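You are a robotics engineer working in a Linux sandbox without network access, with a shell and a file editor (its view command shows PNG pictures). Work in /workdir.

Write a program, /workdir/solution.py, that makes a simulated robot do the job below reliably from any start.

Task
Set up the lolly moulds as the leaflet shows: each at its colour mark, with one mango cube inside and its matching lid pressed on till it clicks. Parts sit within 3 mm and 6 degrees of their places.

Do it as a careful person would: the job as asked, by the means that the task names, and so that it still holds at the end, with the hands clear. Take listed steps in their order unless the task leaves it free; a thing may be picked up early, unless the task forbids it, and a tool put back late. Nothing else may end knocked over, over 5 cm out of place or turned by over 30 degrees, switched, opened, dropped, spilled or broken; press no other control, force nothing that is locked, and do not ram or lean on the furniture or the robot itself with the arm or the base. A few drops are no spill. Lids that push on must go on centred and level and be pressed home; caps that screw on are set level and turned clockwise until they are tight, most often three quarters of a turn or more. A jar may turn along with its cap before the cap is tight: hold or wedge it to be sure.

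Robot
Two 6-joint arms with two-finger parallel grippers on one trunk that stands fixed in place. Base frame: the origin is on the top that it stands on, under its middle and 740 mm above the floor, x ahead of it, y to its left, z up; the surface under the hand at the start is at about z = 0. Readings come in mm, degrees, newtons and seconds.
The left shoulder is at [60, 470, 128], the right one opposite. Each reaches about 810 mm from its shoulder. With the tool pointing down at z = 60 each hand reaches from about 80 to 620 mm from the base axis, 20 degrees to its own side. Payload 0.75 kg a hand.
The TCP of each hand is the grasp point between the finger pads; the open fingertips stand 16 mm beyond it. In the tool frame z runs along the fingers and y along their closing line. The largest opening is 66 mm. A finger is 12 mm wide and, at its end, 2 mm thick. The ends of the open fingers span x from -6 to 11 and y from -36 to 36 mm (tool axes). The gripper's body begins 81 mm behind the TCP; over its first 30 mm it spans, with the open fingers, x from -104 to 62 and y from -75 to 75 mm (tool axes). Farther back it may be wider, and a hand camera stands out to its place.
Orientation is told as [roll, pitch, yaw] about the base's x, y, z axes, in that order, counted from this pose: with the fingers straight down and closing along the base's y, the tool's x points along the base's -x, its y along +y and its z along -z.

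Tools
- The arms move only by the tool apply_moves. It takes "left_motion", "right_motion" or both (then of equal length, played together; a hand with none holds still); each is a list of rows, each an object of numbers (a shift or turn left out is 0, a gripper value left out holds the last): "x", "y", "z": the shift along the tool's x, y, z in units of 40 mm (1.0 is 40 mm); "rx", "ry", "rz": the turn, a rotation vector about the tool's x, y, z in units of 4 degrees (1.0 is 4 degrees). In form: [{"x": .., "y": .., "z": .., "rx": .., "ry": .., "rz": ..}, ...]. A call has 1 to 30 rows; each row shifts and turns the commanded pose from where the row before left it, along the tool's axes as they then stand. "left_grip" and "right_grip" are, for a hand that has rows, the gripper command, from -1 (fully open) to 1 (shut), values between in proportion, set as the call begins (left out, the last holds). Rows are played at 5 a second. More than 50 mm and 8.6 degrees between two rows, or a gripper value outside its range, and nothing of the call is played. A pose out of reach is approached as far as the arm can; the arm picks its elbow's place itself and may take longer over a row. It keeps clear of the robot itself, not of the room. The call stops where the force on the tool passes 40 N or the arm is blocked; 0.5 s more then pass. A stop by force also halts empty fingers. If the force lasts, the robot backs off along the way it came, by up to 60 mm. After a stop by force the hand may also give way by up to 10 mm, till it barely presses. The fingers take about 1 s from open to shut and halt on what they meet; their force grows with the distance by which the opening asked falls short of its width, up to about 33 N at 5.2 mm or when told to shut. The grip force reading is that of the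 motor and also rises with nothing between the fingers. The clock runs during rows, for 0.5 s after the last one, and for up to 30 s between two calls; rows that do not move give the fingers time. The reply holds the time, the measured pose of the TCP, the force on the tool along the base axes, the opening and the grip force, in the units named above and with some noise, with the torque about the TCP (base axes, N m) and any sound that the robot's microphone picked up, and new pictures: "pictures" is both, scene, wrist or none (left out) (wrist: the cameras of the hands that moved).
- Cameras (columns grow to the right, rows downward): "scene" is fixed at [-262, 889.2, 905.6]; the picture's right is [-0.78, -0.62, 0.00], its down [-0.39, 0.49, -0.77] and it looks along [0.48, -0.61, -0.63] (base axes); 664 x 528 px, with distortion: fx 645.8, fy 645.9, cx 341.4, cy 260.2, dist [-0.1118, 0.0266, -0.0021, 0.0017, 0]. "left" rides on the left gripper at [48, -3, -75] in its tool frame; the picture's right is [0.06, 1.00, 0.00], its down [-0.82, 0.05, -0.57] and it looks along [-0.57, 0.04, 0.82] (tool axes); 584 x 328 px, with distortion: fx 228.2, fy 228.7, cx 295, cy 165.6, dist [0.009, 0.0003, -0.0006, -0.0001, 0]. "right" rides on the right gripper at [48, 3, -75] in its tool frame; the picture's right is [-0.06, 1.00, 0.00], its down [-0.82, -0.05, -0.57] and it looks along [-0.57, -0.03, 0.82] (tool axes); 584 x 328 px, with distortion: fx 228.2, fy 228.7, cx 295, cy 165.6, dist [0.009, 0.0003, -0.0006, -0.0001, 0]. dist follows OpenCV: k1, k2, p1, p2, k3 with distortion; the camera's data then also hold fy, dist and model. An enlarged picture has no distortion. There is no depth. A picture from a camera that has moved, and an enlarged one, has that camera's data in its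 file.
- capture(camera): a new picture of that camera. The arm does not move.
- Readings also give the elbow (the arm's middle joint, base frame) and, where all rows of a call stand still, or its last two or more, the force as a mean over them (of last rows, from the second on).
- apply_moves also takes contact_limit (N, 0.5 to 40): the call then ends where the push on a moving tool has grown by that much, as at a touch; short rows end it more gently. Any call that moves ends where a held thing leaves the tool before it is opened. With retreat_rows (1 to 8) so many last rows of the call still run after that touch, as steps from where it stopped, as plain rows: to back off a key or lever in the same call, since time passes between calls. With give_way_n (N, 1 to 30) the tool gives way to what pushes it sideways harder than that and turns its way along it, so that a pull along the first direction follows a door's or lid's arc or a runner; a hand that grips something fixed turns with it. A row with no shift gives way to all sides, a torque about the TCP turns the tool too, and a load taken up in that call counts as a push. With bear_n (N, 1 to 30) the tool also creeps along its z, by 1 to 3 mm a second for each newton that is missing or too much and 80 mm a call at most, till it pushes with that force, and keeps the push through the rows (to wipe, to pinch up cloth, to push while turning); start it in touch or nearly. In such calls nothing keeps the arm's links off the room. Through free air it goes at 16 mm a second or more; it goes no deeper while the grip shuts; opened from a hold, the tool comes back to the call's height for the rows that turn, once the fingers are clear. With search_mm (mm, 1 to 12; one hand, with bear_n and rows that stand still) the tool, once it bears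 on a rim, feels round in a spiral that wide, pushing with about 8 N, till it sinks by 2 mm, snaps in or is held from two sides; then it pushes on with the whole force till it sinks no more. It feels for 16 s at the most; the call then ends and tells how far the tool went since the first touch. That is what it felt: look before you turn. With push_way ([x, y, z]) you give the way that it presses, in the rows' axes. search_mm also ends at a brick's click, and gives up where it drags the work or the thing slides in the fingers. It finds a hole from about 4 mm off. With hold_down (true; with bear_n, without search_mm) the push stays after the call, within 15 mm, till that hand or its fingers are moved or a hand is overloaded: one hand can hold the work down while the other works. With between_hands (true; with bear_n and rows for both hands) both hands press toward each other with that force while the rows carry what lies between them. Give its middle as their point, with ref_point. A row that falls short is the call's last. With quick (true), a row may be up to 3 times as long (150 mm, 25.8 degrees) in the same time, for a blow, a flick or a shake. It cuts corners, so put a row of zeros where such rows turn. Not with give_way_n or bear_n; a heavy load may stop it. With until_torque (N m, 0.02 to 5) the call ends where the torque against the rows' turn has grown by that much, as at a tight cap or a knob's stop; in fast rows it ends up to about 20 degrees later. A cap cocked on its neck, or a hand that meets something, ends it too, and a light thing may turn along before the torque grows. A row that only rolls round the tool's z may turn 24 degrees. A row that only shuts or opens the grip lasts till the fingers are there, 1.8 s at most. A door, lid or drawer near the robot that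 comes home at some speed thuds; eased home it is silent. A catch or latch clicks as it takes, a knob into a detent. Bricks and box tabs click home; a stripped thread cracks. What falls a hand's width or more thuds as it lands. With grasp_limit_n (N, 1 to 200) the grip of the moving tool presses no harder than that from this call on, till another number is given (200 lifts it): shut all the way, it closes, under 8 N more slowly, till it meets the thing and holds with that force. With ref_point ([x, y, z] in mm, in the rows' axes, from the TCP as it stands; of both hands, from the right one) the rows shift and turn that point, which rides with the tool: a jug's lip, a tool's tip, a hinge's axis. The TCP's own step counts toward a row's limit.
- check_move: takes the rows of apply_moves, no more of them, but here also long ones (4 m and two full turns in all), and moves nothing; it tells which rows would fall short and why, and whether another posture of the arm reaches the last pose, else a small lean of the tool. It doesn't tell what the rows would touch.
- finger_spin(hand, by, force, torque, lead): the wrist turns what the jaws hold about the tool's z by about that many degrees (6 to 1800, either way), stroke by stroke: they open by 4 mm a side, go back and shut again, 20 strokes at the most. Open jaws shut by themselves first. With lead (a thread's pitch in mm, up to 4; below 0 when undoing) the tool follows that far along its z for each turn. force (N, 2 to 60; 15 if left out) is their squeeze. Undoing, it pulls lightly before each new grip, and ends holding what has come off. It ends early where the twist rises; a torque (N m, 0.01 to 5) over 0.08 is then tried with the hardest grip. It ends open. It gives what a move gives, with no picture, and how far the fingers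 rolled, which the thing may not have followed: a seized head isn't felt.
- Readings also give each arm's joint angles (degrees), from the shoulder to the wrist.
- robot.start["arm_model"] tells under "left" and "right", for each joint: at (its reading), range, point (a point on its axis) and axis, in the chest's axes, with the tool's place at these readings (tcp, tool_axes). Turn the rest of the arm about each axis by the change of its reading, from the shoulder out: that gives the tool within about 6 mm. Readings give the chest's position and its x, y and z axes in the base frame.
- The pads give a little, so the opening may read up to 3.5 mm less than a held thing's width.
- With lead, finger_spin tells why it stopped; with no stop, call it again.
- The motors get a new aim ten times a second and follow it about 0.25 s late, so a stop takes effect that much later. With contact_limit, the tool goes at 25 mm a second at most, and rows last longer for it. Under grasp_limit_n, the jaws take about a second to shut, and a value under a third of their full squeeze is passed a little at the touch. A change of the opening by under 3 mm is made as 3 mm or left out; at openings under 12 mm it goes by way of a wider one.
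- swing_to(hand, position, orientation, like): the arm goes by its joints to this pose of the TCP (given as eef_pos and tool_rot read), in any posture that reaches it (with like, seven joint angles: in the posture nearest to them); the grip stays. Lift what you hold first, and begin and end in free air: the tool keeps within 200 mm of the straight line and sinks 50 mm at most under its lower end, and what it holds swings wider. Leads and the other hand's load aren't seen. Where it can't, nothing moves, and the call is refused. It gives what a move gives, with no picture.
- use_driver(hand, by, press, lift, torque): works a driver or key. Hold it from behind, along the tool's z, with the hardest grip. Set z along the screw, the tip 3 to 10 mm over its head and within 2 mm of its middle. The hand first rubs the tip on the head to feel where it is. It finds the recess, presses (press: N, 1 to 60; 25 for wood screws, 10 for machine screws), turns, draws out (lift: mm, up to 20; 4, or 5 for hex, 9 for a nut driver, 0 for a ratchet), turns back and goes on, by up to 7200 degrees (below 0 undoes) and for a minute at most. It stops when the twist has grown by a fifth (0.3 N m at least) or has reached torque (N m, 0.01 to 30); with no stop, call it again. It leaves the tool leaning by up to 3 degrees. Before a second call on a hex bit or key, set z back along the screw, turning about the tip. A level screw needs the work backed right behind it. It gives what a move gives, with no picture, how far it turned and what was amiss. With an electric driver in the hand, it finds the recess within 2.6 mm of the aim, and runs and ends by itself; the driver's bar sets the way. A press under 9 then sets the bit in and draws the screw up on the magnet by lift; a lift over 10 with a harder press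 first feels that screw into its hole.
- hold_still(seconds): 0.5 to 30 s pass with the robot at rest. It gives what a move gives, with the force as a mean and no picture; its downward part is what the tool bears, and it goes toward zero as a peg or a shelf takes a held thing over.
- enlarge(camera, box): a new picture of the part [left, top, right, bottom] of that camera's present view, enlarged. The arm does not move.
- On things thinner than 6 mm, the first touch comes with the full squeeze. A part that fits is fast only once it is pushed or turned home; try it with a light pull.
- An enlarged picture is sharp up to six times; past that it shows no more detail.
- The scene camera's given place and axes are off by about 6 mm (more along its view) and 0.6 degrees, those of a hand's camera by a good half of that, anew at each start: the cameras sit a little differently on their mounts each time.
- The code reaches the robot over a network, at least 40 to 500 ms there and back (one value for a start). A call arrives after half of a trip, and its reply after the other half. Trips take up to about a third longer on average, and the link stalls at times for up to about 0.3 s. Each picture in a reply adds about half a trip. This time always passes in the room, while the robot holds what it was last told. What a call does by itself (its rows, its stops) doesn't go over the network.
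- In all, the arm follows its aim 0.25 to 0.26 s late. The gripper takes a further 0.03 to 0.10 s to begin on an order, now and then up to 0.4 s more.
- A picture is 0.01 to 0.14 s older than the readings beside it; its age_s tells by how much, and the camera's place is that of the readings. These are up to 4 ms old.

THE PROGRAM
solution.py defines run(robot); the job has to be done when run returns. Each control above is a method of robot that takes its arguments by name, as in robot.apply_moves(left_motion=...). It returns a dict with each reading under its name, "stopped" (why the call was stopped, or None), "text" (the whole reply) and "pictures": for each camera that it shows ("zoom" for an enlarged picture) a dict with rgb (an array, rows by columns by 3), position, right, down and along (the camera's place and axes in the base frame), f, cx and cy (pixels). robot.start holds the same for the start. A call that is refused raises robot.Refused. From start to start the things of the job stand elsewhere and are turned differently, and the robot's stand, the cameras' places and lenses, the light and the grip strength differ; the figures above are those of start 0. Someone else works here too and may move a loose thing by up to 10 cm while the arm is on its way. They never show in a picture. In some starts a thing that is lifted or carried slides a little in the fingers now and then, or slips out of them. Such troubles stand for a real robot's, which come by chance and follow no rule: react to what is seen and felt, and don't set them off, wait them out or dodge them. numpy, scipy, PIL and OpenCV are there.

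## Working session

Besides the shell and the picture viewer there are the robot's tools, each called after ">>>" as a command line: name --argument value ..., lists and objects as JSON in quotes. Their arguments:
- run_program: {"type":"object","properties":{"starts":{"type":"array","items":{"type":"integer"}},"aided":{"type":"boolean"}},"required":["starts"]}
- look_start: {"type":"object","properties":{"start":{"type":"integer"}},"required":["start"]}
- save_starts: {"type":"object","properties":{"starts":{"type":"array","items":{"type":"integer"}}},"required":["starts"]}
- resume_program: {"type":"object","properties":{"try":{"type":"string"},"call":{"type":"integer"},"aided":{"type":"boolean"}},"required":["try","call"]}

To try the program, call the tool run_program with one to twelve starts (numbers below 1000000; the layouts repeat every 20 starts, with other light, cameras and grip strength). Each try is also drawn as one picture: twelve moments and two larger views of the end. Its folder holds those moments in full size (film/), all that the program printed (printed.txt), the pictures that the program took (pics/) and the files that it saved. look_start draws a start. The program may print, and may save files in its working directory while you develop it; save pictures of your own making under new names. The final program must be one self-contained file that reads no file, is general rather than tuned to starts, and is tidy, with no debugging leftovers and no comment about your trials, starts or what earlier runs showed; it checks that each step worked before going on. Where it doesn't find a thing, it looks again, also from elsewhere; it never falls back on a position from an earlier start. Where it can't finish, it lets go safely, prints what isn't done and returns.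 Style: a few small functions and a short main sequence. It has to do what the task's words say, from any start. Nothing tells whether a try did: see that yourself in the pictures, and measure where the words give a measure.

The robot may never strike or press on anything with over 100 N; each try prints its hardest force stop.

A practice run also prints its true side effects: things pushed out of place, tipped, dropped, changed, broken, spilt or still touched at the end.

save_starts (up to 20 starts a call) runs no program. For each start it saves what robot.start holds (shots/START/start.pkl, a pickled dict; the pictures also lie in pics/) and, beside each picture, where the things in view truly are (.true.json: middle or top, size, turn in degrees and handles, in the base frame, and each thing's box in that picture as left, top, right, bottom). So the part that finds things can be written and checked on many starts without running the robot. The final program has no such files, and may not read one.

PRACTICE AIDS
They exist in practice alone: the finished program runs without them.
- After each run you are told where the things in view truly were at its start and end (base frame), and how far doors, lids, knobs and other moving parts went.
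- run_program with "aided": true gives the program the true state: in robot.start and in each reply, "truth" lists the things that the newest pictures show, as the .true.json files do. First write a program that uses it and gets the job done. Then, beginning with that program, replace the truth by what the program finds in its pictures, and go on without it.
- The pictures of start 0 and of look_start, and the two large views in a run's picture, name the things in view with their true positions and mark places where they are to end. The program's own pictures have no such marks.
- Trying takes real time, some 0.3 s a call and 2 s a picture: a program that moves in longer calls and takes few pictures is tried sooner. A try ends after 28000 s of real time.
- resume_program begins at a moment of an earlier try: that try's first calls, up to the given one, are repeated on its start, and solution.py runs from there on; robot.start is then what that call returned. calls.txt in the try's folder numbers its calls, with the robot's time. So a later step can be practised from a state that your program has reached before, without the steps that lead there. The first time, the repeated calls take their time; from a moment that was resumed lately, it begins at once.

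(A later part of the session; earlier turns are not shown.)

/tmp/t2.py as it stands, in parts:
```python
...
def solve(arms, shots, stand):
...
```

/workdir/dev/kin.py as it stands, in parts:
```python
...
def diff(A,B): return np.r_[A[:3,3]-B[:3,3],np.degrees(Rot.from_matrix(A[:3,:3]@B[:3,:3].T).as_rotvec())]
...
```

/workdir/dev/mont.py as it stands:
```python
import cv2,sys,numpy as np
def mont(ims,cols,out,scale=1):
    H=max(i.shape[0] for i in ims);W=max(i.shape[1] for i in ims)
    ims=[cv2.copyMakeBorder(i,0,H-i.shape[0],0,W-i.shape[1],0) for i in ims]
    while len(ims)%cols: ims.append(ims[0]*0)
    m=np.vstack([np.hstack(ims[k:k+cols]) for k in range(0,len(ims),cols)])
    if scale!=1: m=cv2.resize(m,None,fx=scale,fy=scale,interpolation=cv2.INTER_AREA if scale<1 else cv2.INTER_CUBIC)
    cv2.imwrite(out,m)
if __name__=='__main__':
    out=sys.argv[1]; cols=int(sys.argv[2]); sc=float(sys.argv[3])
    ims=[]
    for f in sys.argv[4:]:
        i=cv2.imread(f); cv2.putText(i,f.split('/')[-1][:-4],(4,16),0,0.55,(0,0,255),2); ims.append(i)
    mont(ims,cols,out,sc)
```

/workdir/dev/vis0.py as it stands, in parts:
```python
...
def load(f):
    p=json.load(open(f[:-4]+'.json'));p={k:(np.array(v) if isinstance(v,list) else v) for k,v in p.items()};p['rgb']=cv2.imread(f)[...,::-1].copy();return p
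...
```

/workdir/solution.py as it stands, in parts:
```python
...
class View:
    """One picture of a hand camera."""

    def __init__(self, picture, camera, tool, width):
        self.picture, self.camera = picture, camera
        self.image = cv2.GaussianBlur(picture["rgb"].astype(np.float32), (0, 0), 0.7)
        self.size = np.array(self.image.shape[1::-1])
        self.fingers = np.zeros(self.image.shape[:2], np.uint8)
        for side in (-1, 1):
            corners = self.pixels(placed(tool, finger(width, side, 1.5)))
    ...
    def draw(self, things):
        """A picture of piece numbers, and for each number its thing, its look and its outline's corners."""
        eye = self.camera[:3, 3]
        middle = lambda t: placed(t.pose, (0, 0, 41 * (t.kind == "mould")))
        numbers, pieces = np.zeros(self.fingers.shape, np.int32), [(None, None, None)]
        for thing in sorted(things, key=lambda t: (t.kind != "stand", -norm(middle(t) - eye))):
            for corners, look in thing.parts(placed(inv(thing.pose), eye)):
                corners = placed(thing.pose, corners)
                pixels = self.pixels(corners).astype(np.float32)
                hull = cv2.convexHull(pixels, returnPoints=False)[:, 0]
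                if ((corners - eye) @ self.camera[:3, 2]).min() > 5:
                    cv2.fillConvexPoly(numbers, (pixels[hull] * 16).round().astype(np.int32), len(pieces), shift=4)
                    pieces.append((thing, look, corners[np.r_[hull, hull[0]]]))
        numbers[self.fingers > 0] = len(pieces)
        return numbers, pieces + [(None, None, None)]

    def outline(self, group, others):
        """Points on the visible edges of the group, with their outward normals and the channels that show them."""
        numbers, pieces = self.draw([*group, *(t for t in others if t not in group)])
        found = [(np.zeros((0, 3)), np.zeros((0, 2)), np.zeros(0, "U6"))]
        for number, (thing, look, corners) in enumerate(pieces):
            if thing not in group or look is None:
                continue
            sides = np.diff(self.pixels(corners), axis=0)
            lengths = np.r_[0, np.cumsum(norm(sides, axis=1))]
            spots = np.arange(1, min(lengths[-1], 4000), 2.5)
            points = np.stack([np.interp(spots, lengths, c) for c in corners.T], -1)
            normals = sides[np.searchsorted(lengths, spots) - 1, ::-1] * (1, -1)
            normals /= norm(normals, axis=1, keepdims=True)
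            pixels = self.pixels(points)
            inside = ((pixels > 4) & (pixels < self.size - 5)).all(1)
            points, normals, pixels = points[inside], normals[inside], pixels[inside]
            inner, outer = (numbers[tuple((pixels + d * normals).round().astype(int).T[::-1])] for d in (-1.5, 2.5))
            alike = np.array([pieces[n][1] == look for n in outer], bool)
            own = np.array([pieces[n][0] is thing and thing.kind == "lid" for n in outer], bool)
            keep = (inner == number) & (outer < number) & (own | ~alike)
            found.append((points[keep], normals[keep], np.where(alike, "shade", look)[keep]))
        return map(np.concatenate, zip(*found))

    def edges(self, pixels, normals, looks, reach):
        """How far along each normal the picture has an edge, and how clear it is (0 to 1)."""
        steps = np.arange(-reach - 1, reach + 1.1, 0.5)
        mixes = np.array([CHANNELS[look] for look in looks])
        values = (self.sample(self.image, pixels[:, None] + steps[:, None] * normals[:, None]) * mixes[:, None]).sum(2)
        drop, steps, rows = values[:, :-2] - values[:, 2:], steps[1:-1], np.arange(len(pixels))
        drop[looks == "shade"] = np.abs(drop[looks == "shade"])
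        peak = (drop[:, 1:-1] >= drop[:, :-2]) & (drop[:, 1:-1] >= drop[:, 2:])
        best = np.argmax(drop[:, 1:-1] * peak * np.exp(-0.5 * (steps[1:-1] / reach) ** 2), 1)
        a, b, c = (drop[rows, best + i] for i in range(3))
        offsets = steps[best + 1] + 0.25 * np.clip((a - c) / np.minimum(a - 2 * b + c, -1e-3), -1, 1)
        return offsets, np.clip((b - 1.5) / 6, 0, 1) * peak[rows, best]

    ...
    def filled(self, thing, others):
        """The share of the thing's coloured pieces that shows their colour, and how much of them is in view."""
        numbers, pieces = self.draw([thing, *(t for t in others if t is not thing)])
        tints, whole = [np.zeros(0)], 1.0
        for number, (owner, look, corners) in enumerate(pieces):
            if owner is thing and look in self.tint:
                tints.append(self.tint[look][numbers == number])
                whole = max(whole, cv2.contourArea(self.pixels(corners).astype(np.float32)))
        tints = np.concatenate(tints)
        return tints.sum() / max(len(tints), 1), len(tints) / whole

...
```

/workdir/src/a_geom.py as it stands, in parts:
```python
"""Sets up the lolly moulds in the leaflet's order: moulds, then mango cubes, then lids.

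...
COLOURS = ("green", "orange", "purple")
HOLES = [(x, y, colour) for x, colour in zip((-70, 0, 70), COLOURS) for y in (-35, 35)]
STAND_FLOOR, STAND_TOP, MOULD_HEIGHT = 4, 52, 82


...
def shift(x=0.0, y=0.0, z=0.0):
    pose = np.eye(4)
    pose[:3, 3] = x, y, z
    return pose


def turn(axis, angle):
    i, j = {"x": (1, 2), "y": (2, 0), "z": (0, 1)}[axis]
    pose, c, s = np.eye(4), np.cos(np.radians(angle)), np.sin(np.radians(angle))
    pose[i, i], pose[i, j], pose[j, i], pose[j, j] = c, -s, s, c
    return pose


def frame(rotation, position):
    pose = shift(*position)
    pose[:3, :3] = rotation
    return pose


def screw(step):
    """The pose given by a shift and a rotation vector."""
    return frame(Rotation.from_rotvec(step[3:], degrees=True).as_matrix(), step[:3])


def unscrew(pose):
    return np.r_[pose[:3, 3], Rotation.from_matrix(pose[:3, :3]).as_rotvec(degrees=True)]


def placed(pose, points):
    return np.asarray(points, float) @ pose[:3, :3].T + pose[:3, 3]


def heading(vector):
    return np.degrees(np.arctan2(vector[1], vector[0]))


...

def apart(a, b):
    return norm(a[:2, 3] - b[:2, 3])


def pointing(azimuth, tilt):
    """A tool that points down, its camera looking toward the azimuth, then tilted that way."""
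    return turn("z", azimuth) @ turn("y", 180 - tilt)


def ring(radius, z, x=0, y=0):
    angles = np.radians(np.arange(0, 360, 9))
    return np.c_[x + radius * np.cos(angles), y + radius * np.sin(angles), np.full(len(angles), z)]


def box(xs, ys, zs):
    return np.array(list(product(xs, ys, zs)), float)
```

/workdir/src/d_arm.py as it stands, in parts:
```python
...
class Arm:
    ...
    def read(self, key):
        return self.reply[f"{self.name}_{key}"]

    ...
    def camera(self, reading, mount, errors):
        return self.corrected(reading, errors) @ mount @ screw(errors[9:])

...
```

```bash
cd /workdir; mkdir -p old; cp -r src old/src_v0
python3 - <<'E'
import re
p='src/a_geom.py'; s=open(p).read()
s=s.replace('''STAND_FLOOR, STAND_TOP, MOULD_HEIGHT = 4, 52, 82
''','')
s=s.replace('''def pointing(''','''def near(a, b, distance, angle):
    miss = unscrew(inv(a) @ b)
    return norm(miss[:3]) < distance and norm(miss[3:]) < angle


def pointing(''')
s=s.replace('''def apart(a, b):
    return norm(a[:2, 3] - b[:2, 3])''','''def apart(a, b):
    return norm((a - b)[:3, 3])''')
open(p,'w').write(s)
E
cat > src/b_things.py <<'E'


# ---------------------------------------------------------------- the things

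# How each kind may rest, the turn after which it looks the same, and its height once it is in the stand.
RESTS = {"stand": [shift()], "mould": [shift(z=3.5)], "cube": [shift(z=17)], "lid": [shift(z=49)]}
SYMMETRY = {"stand": 360, "mould": 15, "cube": 90, "lid": 180}
SEAT = {"mould": 4, "cube": 17, "lid": 80}


class Thing:
    """A part of the set. Its origin is its foot; a lid's is under its flange and a cube's in its middle."""

    def __init__(self, kind, colour, rest, pose=None):
        self.kind, self.colour, self.rest, self.pose = kind, colour, rest, pose
        self.hole = self.seen = None

    def middle(self):
        return placed(self.pose, (0, 0, {"stand": 26, "mould": 41, "cube": 0, "lid": 10}[self.kind]))

    def levelled(self):
        return shift(*self.pose[:2, 3]) @ turn("z", heading((self.pose @ inv(self.rest))[:, 0])) @ self.rest

    def parts(self, eye):
        """Convex pieces with their look, in the order in which they cover each other for this eye."""
        c = self.colour
        if self.kind == "stand":
            parts = [(box((-112, 112), (-70, 70), (0, 52)), None), (box((-112, 112), (-70, 70), [52]), "white")]
            for x, y, mark in HOLES:
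                parts += [(ring(21.4, 52, x, y), "dark"), (box((x - 16, x + 16), np.sign(y) * np.r_[60, 68], [52]), mark)]
            return parts
        if self.kind == "mould":
            foot = ring(20.9, 48) if self.hole else ring(19, 0)
            parts = [(np.r_[foot, ring(22, 76)], c), (np.r_[ring(24, 76), ring(24, 82)], c)]
            return parts + [(ring(20, 82), "dark")] * bool(eye[2] > 92)
        if self.kind == "lid":
            profile = [(9.3, 8), (12.2, 38), (10.5, 44), (6, 47.5)]
            handle = np.concatenate([box((-x, x), (-5.8, 5.8), [z]) for x, z in profile])
            parts = [(np.r_[ring(27, 0), ring(27, 8)], c), (handle, c)]
            return parts if eye[2] > 0 else parts[::-1]
        return [] if self.hole else [(box((-9.5, 9.5), (-9, 9), (-9.5, 9.5)), c)]

    def distance(self, points):
        """Roughly how far the points are from the thing."""
        x, y, z = np.abs((points - self.middle()) @ self.pose[:3, :3]).T
        if self.kind == "stand":
            return np.max([x - 112, y - 70, z - 26], 0)
        if self.kind == "mould":
            return np.maximum(np.hypot(x, y) - 24, z - 41)
        if self.kind == "lid":
            return np.minimum(np.maximum(np.hypot(x, y) - 27, z - 2), np.max([x - 13, y - 6, z - 38], 0))
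        return np.max([x, y, z], 0) - 11


def finger(width, side, margin):
    """The corners of one finger in the tool frame."""
    sections = [(-1, 9, 2, 16 + margin), (-24, 26, 22, -42), (-20, 20, 22, -70)]
    return np.concatenate([box((a - margin, b + margin), side * (width / 2 + np.r_[-margin, thick + margin]), [z])
                           for a, b, thick, z in sections])


def hand(width):
    """Points on the fingers, their rail and the cameras, in the tool frame."""
    fingers = np.r_[finger(width, -1, 0), finger(width, 1, 0)].reshape(2, 3, 4, 3)
    edges = np.linspace(fingers[:, 0], fingers[:, 1], 7).reshape(-1, 3)
    rail = box((-20, 20), range(-75, 76, 15), [-81])
    cameras = [box([x], (-22, 0, 22), [z]) for x, z in ((40, -80), (60, -70), (72, -90), (-50, -88), (-78, -90), (-104, -92), (-120, -116))]
    return np.concatenate([edges, rail, *cameras])
E
cat > src/c_view.py <<'E'


# ---------------------------------------------------------------- seeing

# Mixes of red, green and blue in which a piece is brighter than its surroundings.
CHANNELS = {"green": (-0.75, 1, -0.5), "purple": (0.3, -1.3, 1), "orange": (1, -1, -0.5), "mango": (0.6, 0.1, -1),
            "white": (0, 0, 1), "dark": (-0.33, -0.33, -0.33), "shade": (0.6, 0.6, 0.6)}
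# How far a fit may shift and turn a thing, along and about three axes.
ANY_POSE = (20, 20, 20, 5, 5, 5)
ON_SURFACE = (20, 20, 1.0, 0.15, 0.15, 20)


class View:
    """One picture of a hand camera."""

    def __init__(self, picture, camera, tool, width):
        self.picture, self.camera, self.eye = picture, camera, camera[:3, 3]
        self.image = cv2.GaussianBlur(picture["rgb"].astype(np.float32), (0, 0), 0.7)
        self.size = np.array(self.image.shape[1::-1])
        self.fingers = np.zeros(self.image.shape[:2], np.uint8)
        for side in (-1, 1):
            corners = self.pixels(placed(tool, finger(width, side, 1.5)))
            cv2.fillConvexPoly(self.fingers, cv2.convexHull(corners.round().astype(np.int32)), 1)
        r, g, b = np.moveaxis(self.image / (self.image.max(2, keepdims=True) + 8), 2, 0)
        tints = {"green": (g - np.maximum(r, b) - 0.06) / 0.12, "purple": (np.minimum(r, b) - g - 0.03) / 0.1,
                 "orange": np.minimum(r - g - 0.3, r - b - 0.42) / 0.12,
                 "mango": np.minimum(r - b - 0.5, 0.52 - r + g) / 0.1 * (r > g)}
        self.tint = {name: np.clip(tint, 0, 1) for name, tint in tints.items()}

    def pixels(self, points):
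        p = self.picture
        local = (points - self.eye) @ self.camera[:3, :3]
        x, y = np.moveaxis(local[..., :2] / np.maximum(local[..., 2:], 5), -1, 0)
        k1, k2, p1, p2, _ = p["dist"]
        r2 = np.minimum(x * x + y * y, 4)
        k = 1 + r2 * (k1 + r2 * k2) + 2 * np.clip(p1 * y + p2 * x, -0.01, 0.01)
        return np.stack([p["f"] * (x * k + p2 * r2) + p["cx"], p["fy"] * (y * k + p1 * r2) + p["cy"]], -1)

    def sample(self, image, pixels):
        pixels = pixels.astype(np.float32)
        return cv2.remap(image, pixels[..., 0], pixels[..., 1], cv2.INTER_LINEAR)

    def overlapping(self, thing, others):
        """Those of the others that may touch the thing in the picture."""
        rays = np.array([t.middle() - self.eye for t in (thing, *others)])
        ranges = norm(rays, axis=1)
        cones = np.arcsin(np.minimum([{"stand": 150, "cube": 25}.get(t.kind, 55) for t in (thing, *others)] / ranges, 1))
        angles = np.arccos(np.clip(rays @ rays[0] / ranges / ranges[0], -1, 1))
        return [t for t, touches in zip(others, (angles < cones + cones[0])[1:]) if touches and t is not thing]

    def draw(self, things):
        """A picture of piece numbers, and for each number its thing, its look and its outline's corners."""
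        numbers, pieces = np.zeros(self.fingers.shape, np.int32), [(None, None, None)]
        for thing in sorted(things, key=lambda t: (t.kind != "stand", -norm(t.middle() - self.eye))):
            for corners, look in thing.parts(placed(inv(thing.pose), self.eye)):
                corners = placed(thing.pose, corners)
                pixels = self.pixels(corners).astype(np.float32)
                hull = cv2.convexHull(pixels, returnPoints=False)[:, 0]
                if look != "dark" and thing.kind == "stand" or ((corners - self.eye) @ self.camera[:3, 2]).min() > 5:
                    if ((corners - self.eye) @ self.camera[:3, 2]).min() > 5:
                        cv2.fillConvexPoly(numbers, (pixels[hull] * 16).round().astype(np.int32), len(pieces), shift=4)
                        pieces.append((thing, look, corners[np.r_[hull, hull[0]]]))
        numbers[self.fingers > 0] = len(pieces)
        return numbers, pieces + [(None, None, None)]

    def outline(self, group, others):
        """Points on the visible edges of the group, with their outward normals and the channels that show them."""
        numbers, pieces = self.draw([*group, *(t for t in self.overlapping(group[0], others) if t not in group)])
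        found = [(np.zeros((0, 3)), np.zeros((0, 2)), np.zeros(0, "U6"))]
        for number, (thing, look, corners) in enumerate(pieces):
            if thing not in group or look is None:
                continue
            sides = np.diff(self.pixels(corners), axis=0)
            lengths = np.r_[0, np.cumsum(norm(sides, axis=1))]
            spots = np.arange(1, min(lengths[-1], 4000), 2.5)
            points = np.stack([np.interp(spots, lengths, c) for c in corners.T], -1)
            normals = sides[np.searchsorted(lengths, spots) - 1, ::-1] * (1, -1)
            normals /= norm(normals, axis=1, keepdims=True)
            pixels = self.pixels(points)
            inside = ((pixels > 4) & (pixels < self.size - 5)).all(1)
            points, normals, pixels = points[inside], normals[inside], pixels[inside]
            inner, outer = (numbers[tuple((pixels + d * normals).round().astype(int).T[::-1])] for d in (-1.5, 2.5))
            alike = np.array([piece[1] == look for piece in pieces])[outer]
            own = np.array([piece[0] is thing and thing.kind == "lid" for piece in pieces])[outer]
            keep = (inner == number) & (outer < number) & (own | ~alike)
            found.append((points[keep], normals[keep], np.where(alike, "shade", look)[keep]))
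        return map(np.concatenate, zip(*found))

    def edges(self, pixels, normals, looks, reach):
        """How far along each normal the picture has an edge, and how clear it is (0 to 1)."""
        steps = np.arange(-reach - 1, reach + 1.1, 0.5)
        mixes = np.array([CHANNELS[look] for look in looks])
        values = (self.sample(self.image, pixels[:, None] + steps[:, None] * normals[:, None]) * mixes[:, None]).sum(2)
        drop, steps, rows = values[:, :-2] - values[:, 2:], steps[1:-1], np.arange(len(pixels))
        drop[looks == "shade"] = np.abs(drop[looks == "shade"])
        peak = (drop[:, 1:-1] >= drop[:, :-2]) & (drop[:, 1:-1] >= drop[:, 2:])
        best = np.argmax(drop[:, 1:-1] * peak * np.exp(-0.5 * (steps[1:-1] / reach) ** 2), 1)
        a, b, c = (drop[rows, best + i] for i in range(3))
        offsets = steps[best + 1] + 0.25 * np.clip((a - c) / np.minimum(a - 2 * b + c, -1e-3), -1, 1)
        return offsets, np.clip((b - 1.5) / 6, 0, 1) * peak[rows, best]

    def fit(self, group, others, freedom, reaches, axes=np.eye(4)):
        """Moves the group as one body onto its edges in the picture, seeking them within each reach in turn.

        Returns the share of its outline that lies on edges and the information matrix of its pose.
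        """
        lead, axes = group[0], np.kron(np.eye(2), axes[:3, :3])
        prior, moved = axes @ np.diag(np.array(freedom, float) ** -2) @ axes.T, np.zeros(6)
        slack = max(1, (1.5 if lead.kind == "cube" else 0.5) * self.picture["f"] / norm(lead.middle() - self.eye))
        for reach in np.maximum(reaches, 2 * slack):
            points, normals, looks = self.outline(group, others)
            if len(points) < 15:
                return 0.0, prior
            pixels, pivot = self.pixels(points), shift(*lead.middle())
            offsets, clear = self.edges(pixels, normals, looks, reach)
            slope = np.stack([((self.pixels(points + 0.1 * e) - pixels) * normals).sum(1) * 10 for e in np.eye(3)], 1)
            slope, step = np.c_[slope, np.radians(np.cross(points - pivot[:3, 3], slope))], np.zeros(6)
            for scale in np.maximum(reach / np.arange(2, 14, 2), 0.4 * slack):
                weighted = slope.T * clear / (1 + ((offsets - slope @ step) / scale) ** 2) / slack ** 2
                information = weighted @ slope + prior
                step = np.linalg.solve(information, weighted @ offsets - prior @ moved)
            moved += step
            for thing in group:
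                thing.pose = pivot @ screw(step) @ inv(pivot) @ thing.pose
        on_edge = (np.abs(offsets - slope @ step) < slack) & (clear > 0.25)
        return on_edge.mean(), information

    def filled(self, thing, others):
        """The share of the thing's coloured pieces that shows their colour, and how much of them is in view."""
        numbers, pieces = self.draw([thing, *self.overlapping(thing, others)])
        own = [(n, look, corners) for n, (owner, look, corners) in enumerate(pieces) if owner is thing and look in self.tint]
        if not own:
            return 0.0, 0.0
        tints = np.concatenate([self.tint[look][numbers == n] for n, look, _ in own])
        whole = cv2.contourArea(cv2.convexHull(self.pixels(np.concatenate([c for _, _, c in own])).astype(np.float32)))
        inside = sum((numbers == n).sum() for n, piece in enumerate(pieces) if piece[0] is thing)
        return tints.sum() / max(len(tints), 1), inside / max(whole, 1)

    def guesses(self, thing, others, count):
        """The poses at which the thing, resting as it does, would best cover free pixels of its colours."""
        numbers, pieces = self.draw(others)
        free = np.array([owner is None or owner.kind == "stand" for owner, _, _ in pieces[:-1]] + [False])[numbers]
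        pieces = [(p[::max(1, len(p) // 11)], look) for p, look in thing.parts((0, 0, 0)) if look in self.tint]
        maps = {look: cv2.GaussianBlur(self.tint[look] * free, (0, 0), 1.5) for _, look in pieces}
        steps = np.arange(-400, 401, 5.0)
        spots = box(self.eye[0] + steps, self.eye[1] + steps, [0])
        pixels = self.pixels(spots + (0, 0, {"cube": 17, "lid": 55}.get(thing.kind, 45)))
        likely = ((pixels > 0) & (pixels < self.size)).all(1) & (norm(spots - self.eye, axis=1) < 560)
        if thing.kind != "stand":
            likely &= self.sample(maps[thing.colour], pixels[None])[0] > 0.15
        spots = spots[likely]
        if len(spots) == 0:
            return []
        yaws = {"stand": range(0, 360, 5), "mould": [0]}.get(thing.kind, range(0, SYMMETRY[thing.kind], 30))
        rests = [turn("z", yaw) @ thing.rest for yaw in yaws]
        scores = np.zeros((len(rests), len(spots)))
        for (i, rest), (corners, look) in product(enumerate(rests), pieces):
            for scale, weight in ((0.7, 1.0), (2.0, -0.5)):
                points = placed(rest, corners.mean(0) + scale * (corners - corners.mean(0)))
                scores[i] += weight * self.sample(maps[look], self.pixels(spots[:, None] + points)).mean(1) / len(pieces)
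        poses = []
        while len(poses) < count and scores.max() > 0.2:
            i, k = np.unravel_index(scores.argmax(), scores.shape)
            poses.append(shift(*spots[k]) @ rests[i])
            scores[:, norm(spots - spots[k], axis=1) < 18] = 0
        return poses
E
python3 - <<'E'
p='/workdir/src/c_view.py'; s=open(p).read()
a=s.index('                if look != "dark" and thing.kind'); b=s.index('        numbers[self.fingers > 0]')
s=s[:a]+'''                if ((corners - self.eye) @ self.camera[:3, 2]).min() > 5:
                    cv2.fillConvexPoly(numbers, (pixels[hull] * 16).round().astype(np.int32), len(pieces), shift=4)
                    pieces.append((thing, look, corners[np.r_[hull, hull[0]]]))
'''+s[b:]
open(p,'w').write(s)
E
cat > src/e_scene.py <<'E'


# ---------------------------------------------------------------- what is on the table

# Each kind and colour of part, and how many there are of it.
PARTS = {("stand", "white"): 1, **{(kind, colour): 2 for kind in ("mould", "lid") for colour in COLOURS}, ("cube", "mango"): 6}


class Scene:
    """What is known of the things on the table."""

    def __init__(self):
        self.things = []

    @property
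    def stand(self):
        return next((t for t in self.things if t.kind == "stand"), None)

    def missing(self):
        return [part for part, count in PARTS.items() if sum((t.kind, t.colour) == part for t in self.things) < count]

    def seat(self, hole, kind):
        return self.stand.pose @ shift(hole[0], hole[1], SEAT[kind])

    def locate(self, view, thing):
        """Fits the thing to the picture. If it isn't there, it keeps its pose and false is returned."""
        group = [thing] + [t for t in self.things if t.hole and thing is self.stand]
        before, reset = [t.pose for t in group], thing.levelled() @ inv(thing.pose)
        for t in group:
            t.pose = reset @ t.pose
        view.fit(group, self.things, ON_SURFACE, (10, 8, 6, 4, 3))
        if thing.kind in ("lid", "cube"):
            trials = [Thing(thing.kind, thing.colour, thing.rest, shift(*thing.middle()) @ turn("z", yaw) @ shift(*-thing.middle()) @ thing.pose)
                      for yaw in range(0, SYMMETRY[thing.kind], 15)]
            others = [t for t in self.things if t is not thing]
            thing.pose = max(trials, key=lambda t: view.fit([t], others, (1, 1, 0.1, 0.1, 0.1, 8), (3, 0))[0]).pose
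        score = view.fit(group, self.things, ON_SURFACE, (3, 0, 0))[0]
        if score > 0.6 and (len(group) > 1 or view.filled(thing, self.things)[0] > 0.45):
            thing.seen = view
            return True
        for t, pose in zip(group, before):
            t.pose = pose
        return False

    def discover(self, view):
        for kind, colour in self.missing():
            for rest in RESTS[kind]:
                for pose in view.guesses(Thing(kind, colour, rest), self.things, 8):
                    thing = Thing(kind, colour, rest, pose)
                    free = lambda: all(t.distance(thing.middle()[None])[0] > 5 for t in self.things)
                    if free() and self.locate(view, thing) and free() and (kind == "stand" or view.filled(thing, self.things)[1] > 0.5):
                        self.things.append(thing)

    def update(self, view, held=None):
        """Checks the loose things that the picture should show, and takes in those that it shows anew."""
        doubted = []
        for thing in [t for t in self.things if t.kind != "stand" and not t.hole and t is not held]:
            colour, visible = view.filled(thing, self.things)
            if visible > 0.55 and (colour < 0.4 or norm(thing.middle() - view.eye) < 220) and not self.locate(view, thing):
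                doubted.append(thing)
        self.things = [t for t in self.things if t not in doubted]
        self.discover(view)
        self.things += [t for t in doubted if view.filled(t, self.things)[0] > 0.4
                        and all(norm(t.middle() - other.middle()) > 35 for other in self.things)]
E
cat > dev/lib.py <<'E'
import glob,sys,pickle,json,time,os
exec(''.join(open(f).read() for f in sorted(glob.glob('/workdir/src/[a-z]_*.py'))))
sys.path.insert(0,'/workdir/dev')
from mont import mont
np.set_printoptions(precision=1,suppress=True,linewidth=200)
def overlay(v,groups,others,k=2,gamma=.8):
    im=cv2.resize((255*(v.picture['rgb'][...,::-1]/255.)**gamma).astype(np.uint8),None,fx=k,fy=k,interpolation=cv2.INTER_CUBIC)
    for g in groups:
        P,n,l=v.outline(g,others)
        if len(P)==0: continue
        u=v.pixels(P);o,c=v.edges(u,n,l,2)
        for a,b,d in zip(u,o,c): cv2.circle(im,tuple(np.round((a+.5)*k-.5).astype(int)),1 if k>1 else 0,(255,255,0) if abs(b)<1 and d>.25 else (0,0,255),-1)
    return im
def mkview(p,cam,fing):
    v=View(p,cam,cam@shift(z=-1e4),66);v.fingers=fing;return v
E
cat > /tmp/a.py <<'E'
exec(open('/workdir/dev/lib.py').read())
for run in ('005_start2','005_start16'):
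  tr,L=pickle.load(open(f'runs/{run}/log.pkl','rb'));ims=[]
  for i,(p,cam,fing) in enumerate(L):
    v=mkview(p,cam,fing);t0=time.time();txt=[];sc=Scene();sc.discover(v)
    for t in sc.things:
        d=min(tr,key=lambda q:norm(np.array(q['centre'][:2])-t.pose[:2,3]));e=t.pose[:2,3]-d['centre'][:2]
        S=SYMMETRY[t.kind];dy=(heading(t.pose[:,0])-d['yaw']+S/2)%S-S/2
        txt.append(f"{t.kind[0]}{t.colour[0]}"+((f"{norm(e):.0f}"+(f"/{dy:.0f}" if t.kind!='mould' else '')) if norm(e)<20 else f"({t.pose[0,3]:.0f},{t.pose[1,3]:.0f},{heading(t.pose[:,0])%180:.0f})"))
    print(i,f'{time.time()-t0:.1f}s',' '.join(txt))
    ims.append(overlay(v,[[t] for t in sc.things],sc.things,2))
  pickle.dump(ims,open(f'/tmp/{run}.ims','wb'))
E
python3 /tmp/a.py
```

```text
0 3.9s mg7 mg7 mo7 mo4 mp8
1 3.5s mg6 mg7 mo5 mo4 mp7 mp6
2 4.0s mg5 mg6 mo4 mp6 mp5
3 3.3s mg7 mg5 mo6 mo5 mp6 mp7
4 3.1s mg7 mg5 mo5
5 3.8s mg7 mg10 mp9 mp11
6 2.7s mg8 mp9
7 1.5s cm6/11 cm3/0 cm7/2
8 2.6s mp10 cm5/-7 cm2/7
9 2.9s mg6 mo6 mp6
10 2.6s mg5 mg5
11 2.8s mg8 mo7 mp9 mp6
12 2.5s mg10 mg7 mp8 mp9 cm2/-1 cm4/-1 cm6/-16
13 1.7s mp8 cm3/1 cm7/15 cm4/-3 cm9/19
14 2.7s mp10 cm7/-25 cm8/4
15 3.5s lg7/4 lg6/-0 lo(324,-408,89) lp(416,-328,94) lp(324,-328,92)
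16 3.5s lg7/-3 lo(324,-407,91) lo7/-0 lp(324,-325,88)
17 3.5s lg7/-8 lo7/3 lp(415,-329,93)
18 2.7s mp(414,-322,172) lg6/-1 lg6/12 lo6/2 lo(323,-408,84)
19 3.2s lg7/-10
20 3.5s lg7/4 lg6/-12 lo(324,-409,93) lp(325,-329,93) lp(420,-330,116)
21 2.6s lg6/1 lg7/-12 lo(324,-408,93) lp(324,-327,94)
22 3.6s lg9/11 lg7/-11 lp(416,-327,91)
23 3.3s lg8/-2 lo7/2 lp(415,-324,88)
24 2.9s lo7/-1 lo(323,-406,103)
25 3.3s lg8/-1 lo8/-11 lp(421,-317,85) lp(325,-324,89)
0 3.4s mg2 mg1 mp2 mp2 cm4/-9
1 4.0s mg3 mg3 mo3 mp4 mp4
2 3.9s mg3 mo3 mp4 mp3 cm(381,81,12)
3 3.9s mg3 mg3 mo1 mp4
4 2.7s mg3 mg3 mo2 cm2/27
5 2.6s mg5 mg6 mo4 mp7 mp7
6 2.6s mg4 mg6 mp4 mp4 cm3/12
7 1.5s cm3/-7 cm2/5 cm2/1 cm2/7
8 2.4s mp4 cm5/-4
9 2.7s mg3 mo1 mp5
10 3.2s mg2 mg3 mo2 cm2/0
11 3.5s mg5 mp5 mp7
12 2.8s mg5 mg2 mp3 mp3 cm4/-3 cm2/-5 cm4/-4
13 1.5s mp3 cm2/-1 cm4/-7 cm5/-4
14 3.1s mp5 cm4/3 cm3/-31
15 3.6s lg4/-46 lg4/2 lo3/4 lo(302,-483,79) lp(318,-404,80)
16 3.5s lg5/3 lo4/-1 lo(302,-481,75) lp(408,-422,70) lp(319,-403,79)
17 3.5s lg5/4 lo4/2 lp(407,-422,81)
18 2.6s lg4/0 lg4/14 lo3/-3 lo(301,-482,75) lp(406,-422,74)
19 3.4s lg6/-8
20 3.7s lg5/7 lg4/-5 lo(302,-483,80) lp(319,-404,81)
21 2.8s lg3/2 lg5/-2 lo(301,-482,75) lp(318,-403,73)
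22 3.2s lg5/-9 lg6/74 lp(409,-421,80)
23 3.4s lo5/-7 lp(408,-420,28)
24 2.7s lo4/1 lo(302,-479,39)
25 3.1s lg8/4 lo6/-8 lp(409,-418,75) lp(319,-400,80)
```

```bash
cd /workdir; cat > /tmp/b.py <<'E'
exec(open('/workdir/dev/lib.py').read())
ims=[]
for run,idx in (('005_start2',(0,7,15,19)),('005_start16',(0,6,19,23))):
  tr,L=pickle.load(open(f'runs/{run}/log.pkl','rb'))
  for i in idx:
    p,cam,fing=L[i];v=mkview(p,cam,fing);found=[];txt=[]
    for kind,c in [k for k in PARTS if k[0]==('cube' if i<15 else 'lid')]:
        for pose in v.guesses(Thing(kind,c,RESTS[kind][0]),[],8):
            t=Thing(kind,c,RESTS[kind][0],pose);v.fit([t],[],ON_SURFACE,(10,8,6,4,3))
            trials = [Thing(t.kind, t.colour, t.rest, t.pose@turn('z',yaw)) for yaw in range(0, SYMMETRY[t.kind], 15)]
            t.pose = max(trials, key=lambda t: v.fit([t], [], (1, 1, 0.1, 0.1, 0.1, 8), (3, 0))[0]).pose
            s=v.fit([t],[],ON_SURFACE,(3,0,0))[0];f=v.filled(t,[])
            if all(apart(t.pose,o.pose)>15 for o in found): found.append(t);txt.append(f'{s:.2f}/{f[0]:.2f}/{f[1]:.2f}')
    print(run,i,*txt)
    im=overlay(v,[[t] for t in found],found,3,1.0)
    u=np.median(v.pixels(np.array([t.middle() for t in found])),0)*3;x0=int(np.clip(u[0]-350,0,584*3-700));y0=int(np.clip(u[1]-190,0,328*3-380))
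    ims.append(im[y0:y0+380,x0:x0+700])
mont(ims,2,'/tmp/z.png')
E
python3 /tmp/b.py
```

```text
005_start2 0 0.59/0.63/1.10 0.48/0.60/1.07 0.45/0.61/1.09 0.47/0.57/1.09 0.48/0.57/1.13 0.50/0.62/1.07 0.40/0.27/1.17 0.44/0.37/1.13
005_start2 7 0.57/0.63/1.05 0.70/0.59/1.07 0.65/0.65/1.07 0.78/0.58/1.01 0.61/0.54/1.07 0.56/0.41/1.06
005_start2 15 0.93/0.95/1.03 0.88/0.98/0.88 0.21/0.66/1.00 0.27/0.60/1.04 0.21/0.49/1.04 0.23/0.59/1.02 0.86/0.93/1.00 0.29/0.59/1.01 0.34/0.74/0.75 0.26/0.52/0.82 0.87/0.95/1.04 0.95/1.00/0.99 0.26/0.52/1.03 0.22/0.51/1.03 0.26/0.61/0.92
005_start2 19 0.85/0.96/0.98 0.24/0.80/0.66 0.32/0.33/0.94 0.22/0.54/0.97 0.14/0.59/0.94 0.41/0.29/0.93 0.35/0.47/0.92 0.46/0.39/0.90 0.29/0.42/0.90 0.32/0.45/0.93 0.30/0.48/0.93 0.36/0.38/0.85 0.20/0.41/0.93 0.39/0.43/0.93 0.28/0.48/0.93 0.22/0.61/0.41
005_start16 0 0.42/0.63/1.09 0.42/0.56/1.11 0.59/0.59/1.09 0.42/0.51/1.11 0.50/0.54/1.10 0.62/0.50/1.12
005_start16 6 0.43/0.67/1.05 0.49/0.60/1.07 0.53/0.62/1.08 0.54/0.59/1.06 0.69/0.68/0.68 0.00/0.50/0.51 0.00/0.73/0.13 0.00/0.71/0.29
005_start16 19 0.88/0.96/0.98 0.18/0.74/0.68 0.22/0.33/0.87 0.40/0.38/0.92 0.24/0.80/0.95 0.35/0.37/0.87 0.30/0.46/0.93 0.41/0.43/0.92 0.21/0.42/0.93 0.33/0.53/0.63 0.35/0.46/0.91 0.24/0.58/0.68 0.41/0.66/0.49 0.32/0.42/0.93
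005_start16 23 0.26/0.43/0.81 0.34/0.34/0.58 0.96/0.97/0.40 0.15/0.38/0.78 0.19/0.37/0.52 0.19/0.53/0.39 0.90/0.97/1.03 0.22/0.48/1.02 0.20/0.62/1.03 0.23/0.47/1.03 0.18/0.38/1.03 0.19/0.51/1.02 0.24/0.57/0.96 0.15/0.51/0.89 0.80/1.00/0.63 0.13/0.41/0.87
```

View /tmp/z.png

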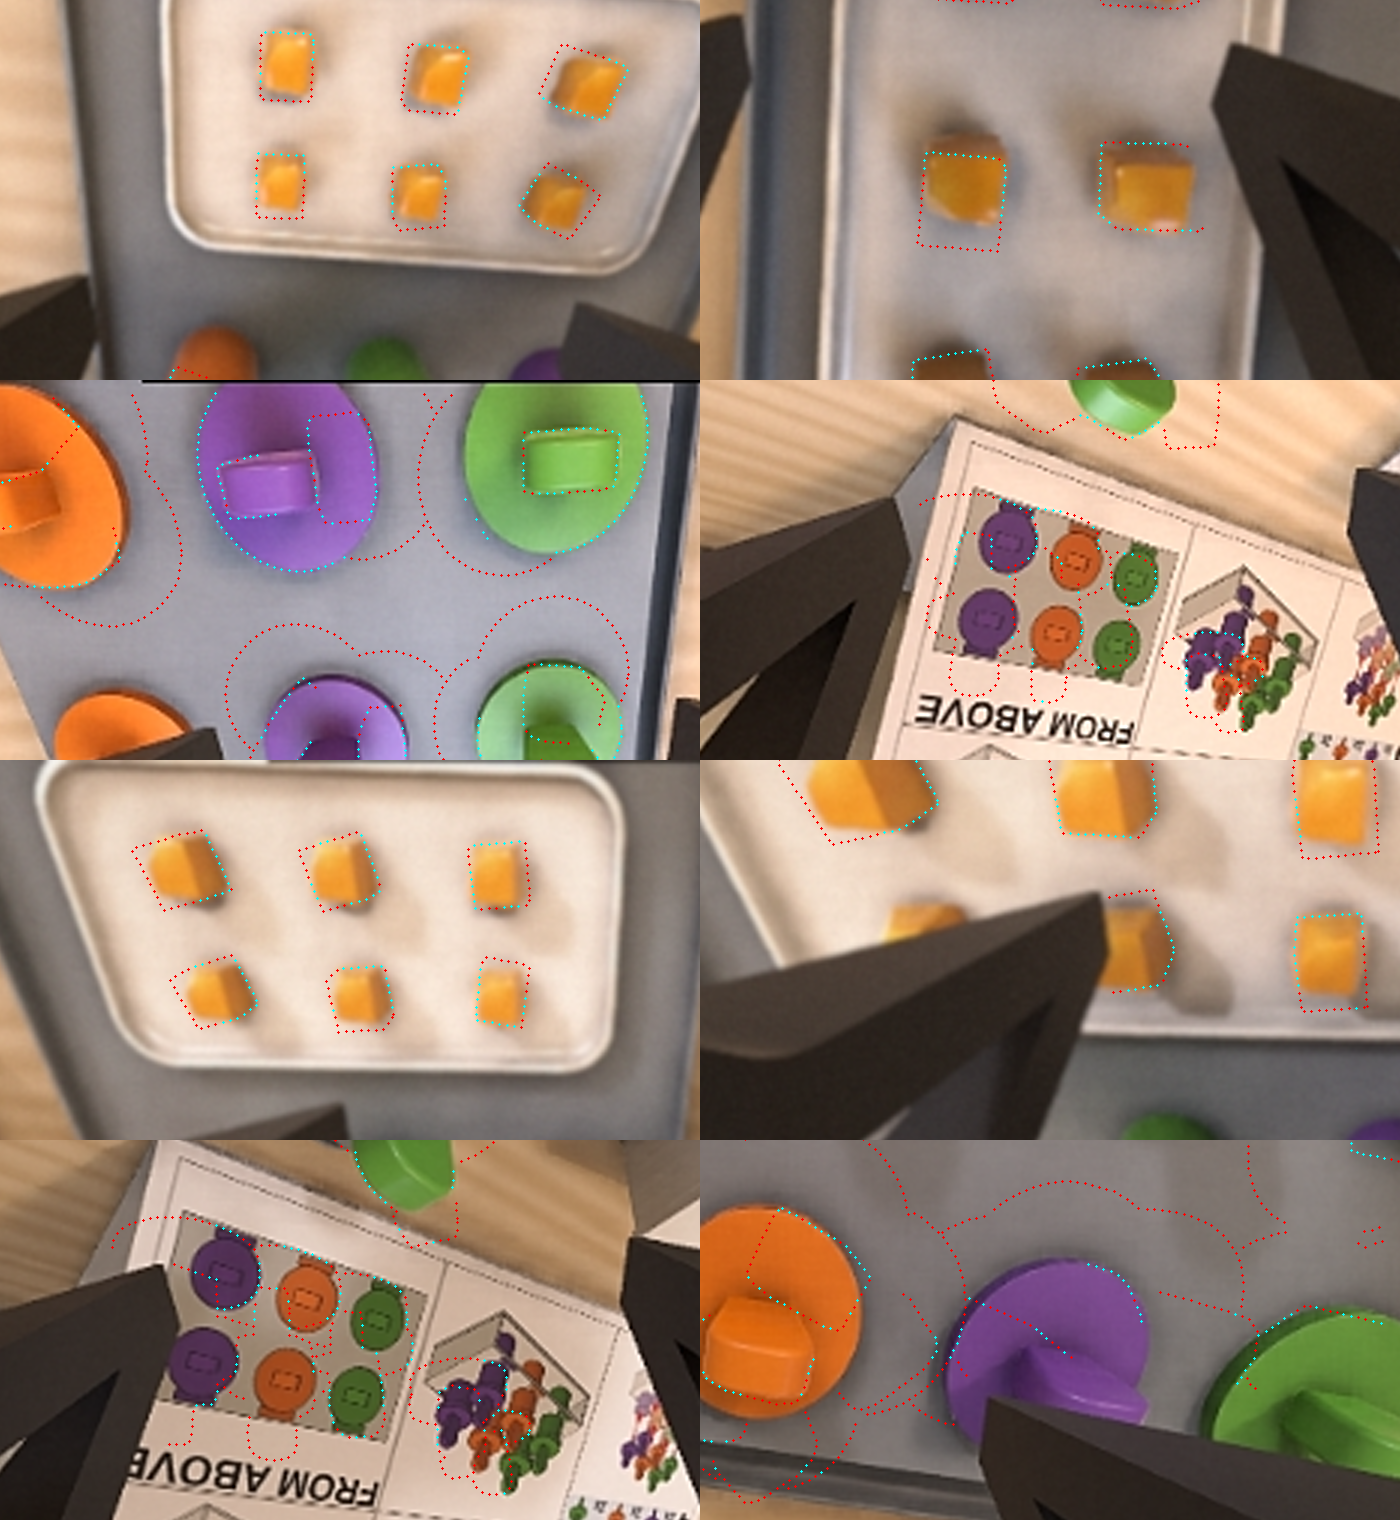

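```bash
cd /workdir; cat > /tmp/b.py <<'E'
exec(open('/workdir/dev/lib.py').read())
data=[]
for run in ('005_start2','005_start16'):
  tr,L=pickle.load(open(f'runs/{run}/log.pkl','rb'))
  for i in (0,4,6,7,8,12,13,14):
    p,cam,fing=L[i];v=mkview(p,cam,fing)
    for pose in v.guesses(Thing('cube','mango',RESTS['cube'][0]),[],6):
        d=min([q for q in tr if q['name']=='mango cube'],key=lambda q:norm(np.array(q['centre'][:2])-pose[:2,3]))
        t=Thing('cube','mango',RESTS['cube'][0],shift(*pose[:3,3])@turn('z',d['yaw']))
        if norm(pose[:2,3]-d['centre'][:2])<12 and v.filled(t,[])[1]>.95: data.append((v,t.pose,d,run,i))
print(len(data))
P=None
old=Thing.parts
Thing.parts=lambda s,e:[(P,'mango')] if s.kind=='cube' else old(s,e)
def ev(x,show=False):
    global P
    a,b,c,d,h=x;P=np.r_[box((-a,a),(-b,b),[-h]),box((-c,c),(-d,d),[h])];S=[]
    for v,pose,q,run,i in data[::1 if show else 2]:
        t=Thing('cube','mango',RESTS['cube'][0],pose);s=v.fit([t],[],(20,20,1,.1,.1,1),(8,4,3,0))[0]
        p,n,l=v.outline([t],[]);o,cl=v.edges(v.pixels(p),n,l,4);k=norm(t.middle()-v.eye)/228
        S.append((s,np.minimum(np.abs(o)*k,3).mean()))
    return np.mean(S,0)
x=np.array([9,8,8,7,8.5]);best=ev(x)
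for st in (1,.5):
  imp=True
  while imp:
    imp=False
    for j in range(5):
      for sg in(-1,1):
        y=x.copy();y[j]+=sg*st;e=ev(y)
        if e[1]<best[1]-1e-3:x,best,imp=y,e,True
  print(x,best.round(2).tolist())
for y in ([8.5,8.5,7.5,7.5,8.5],[8,8,8,8,8],[9,9,7,7,9]): print(y,ev(np.array(y)).round(2).tolist())
E
python3 /tmp/b.py
```

```text
74
[9.  8.  7.  8.  7.5] [0.87, 0.69]
[9.  8.  7.5 8.5 7. ] [0.86, 0.66]
[8.5, 8.5, 7.5, 7.5, 8.5] [0.83, 0.76]
[8, 8, 8, 8, 8] [0.83, 0.75]
[9, 9, 7, 7, 9] [0.83, 0.78]
```

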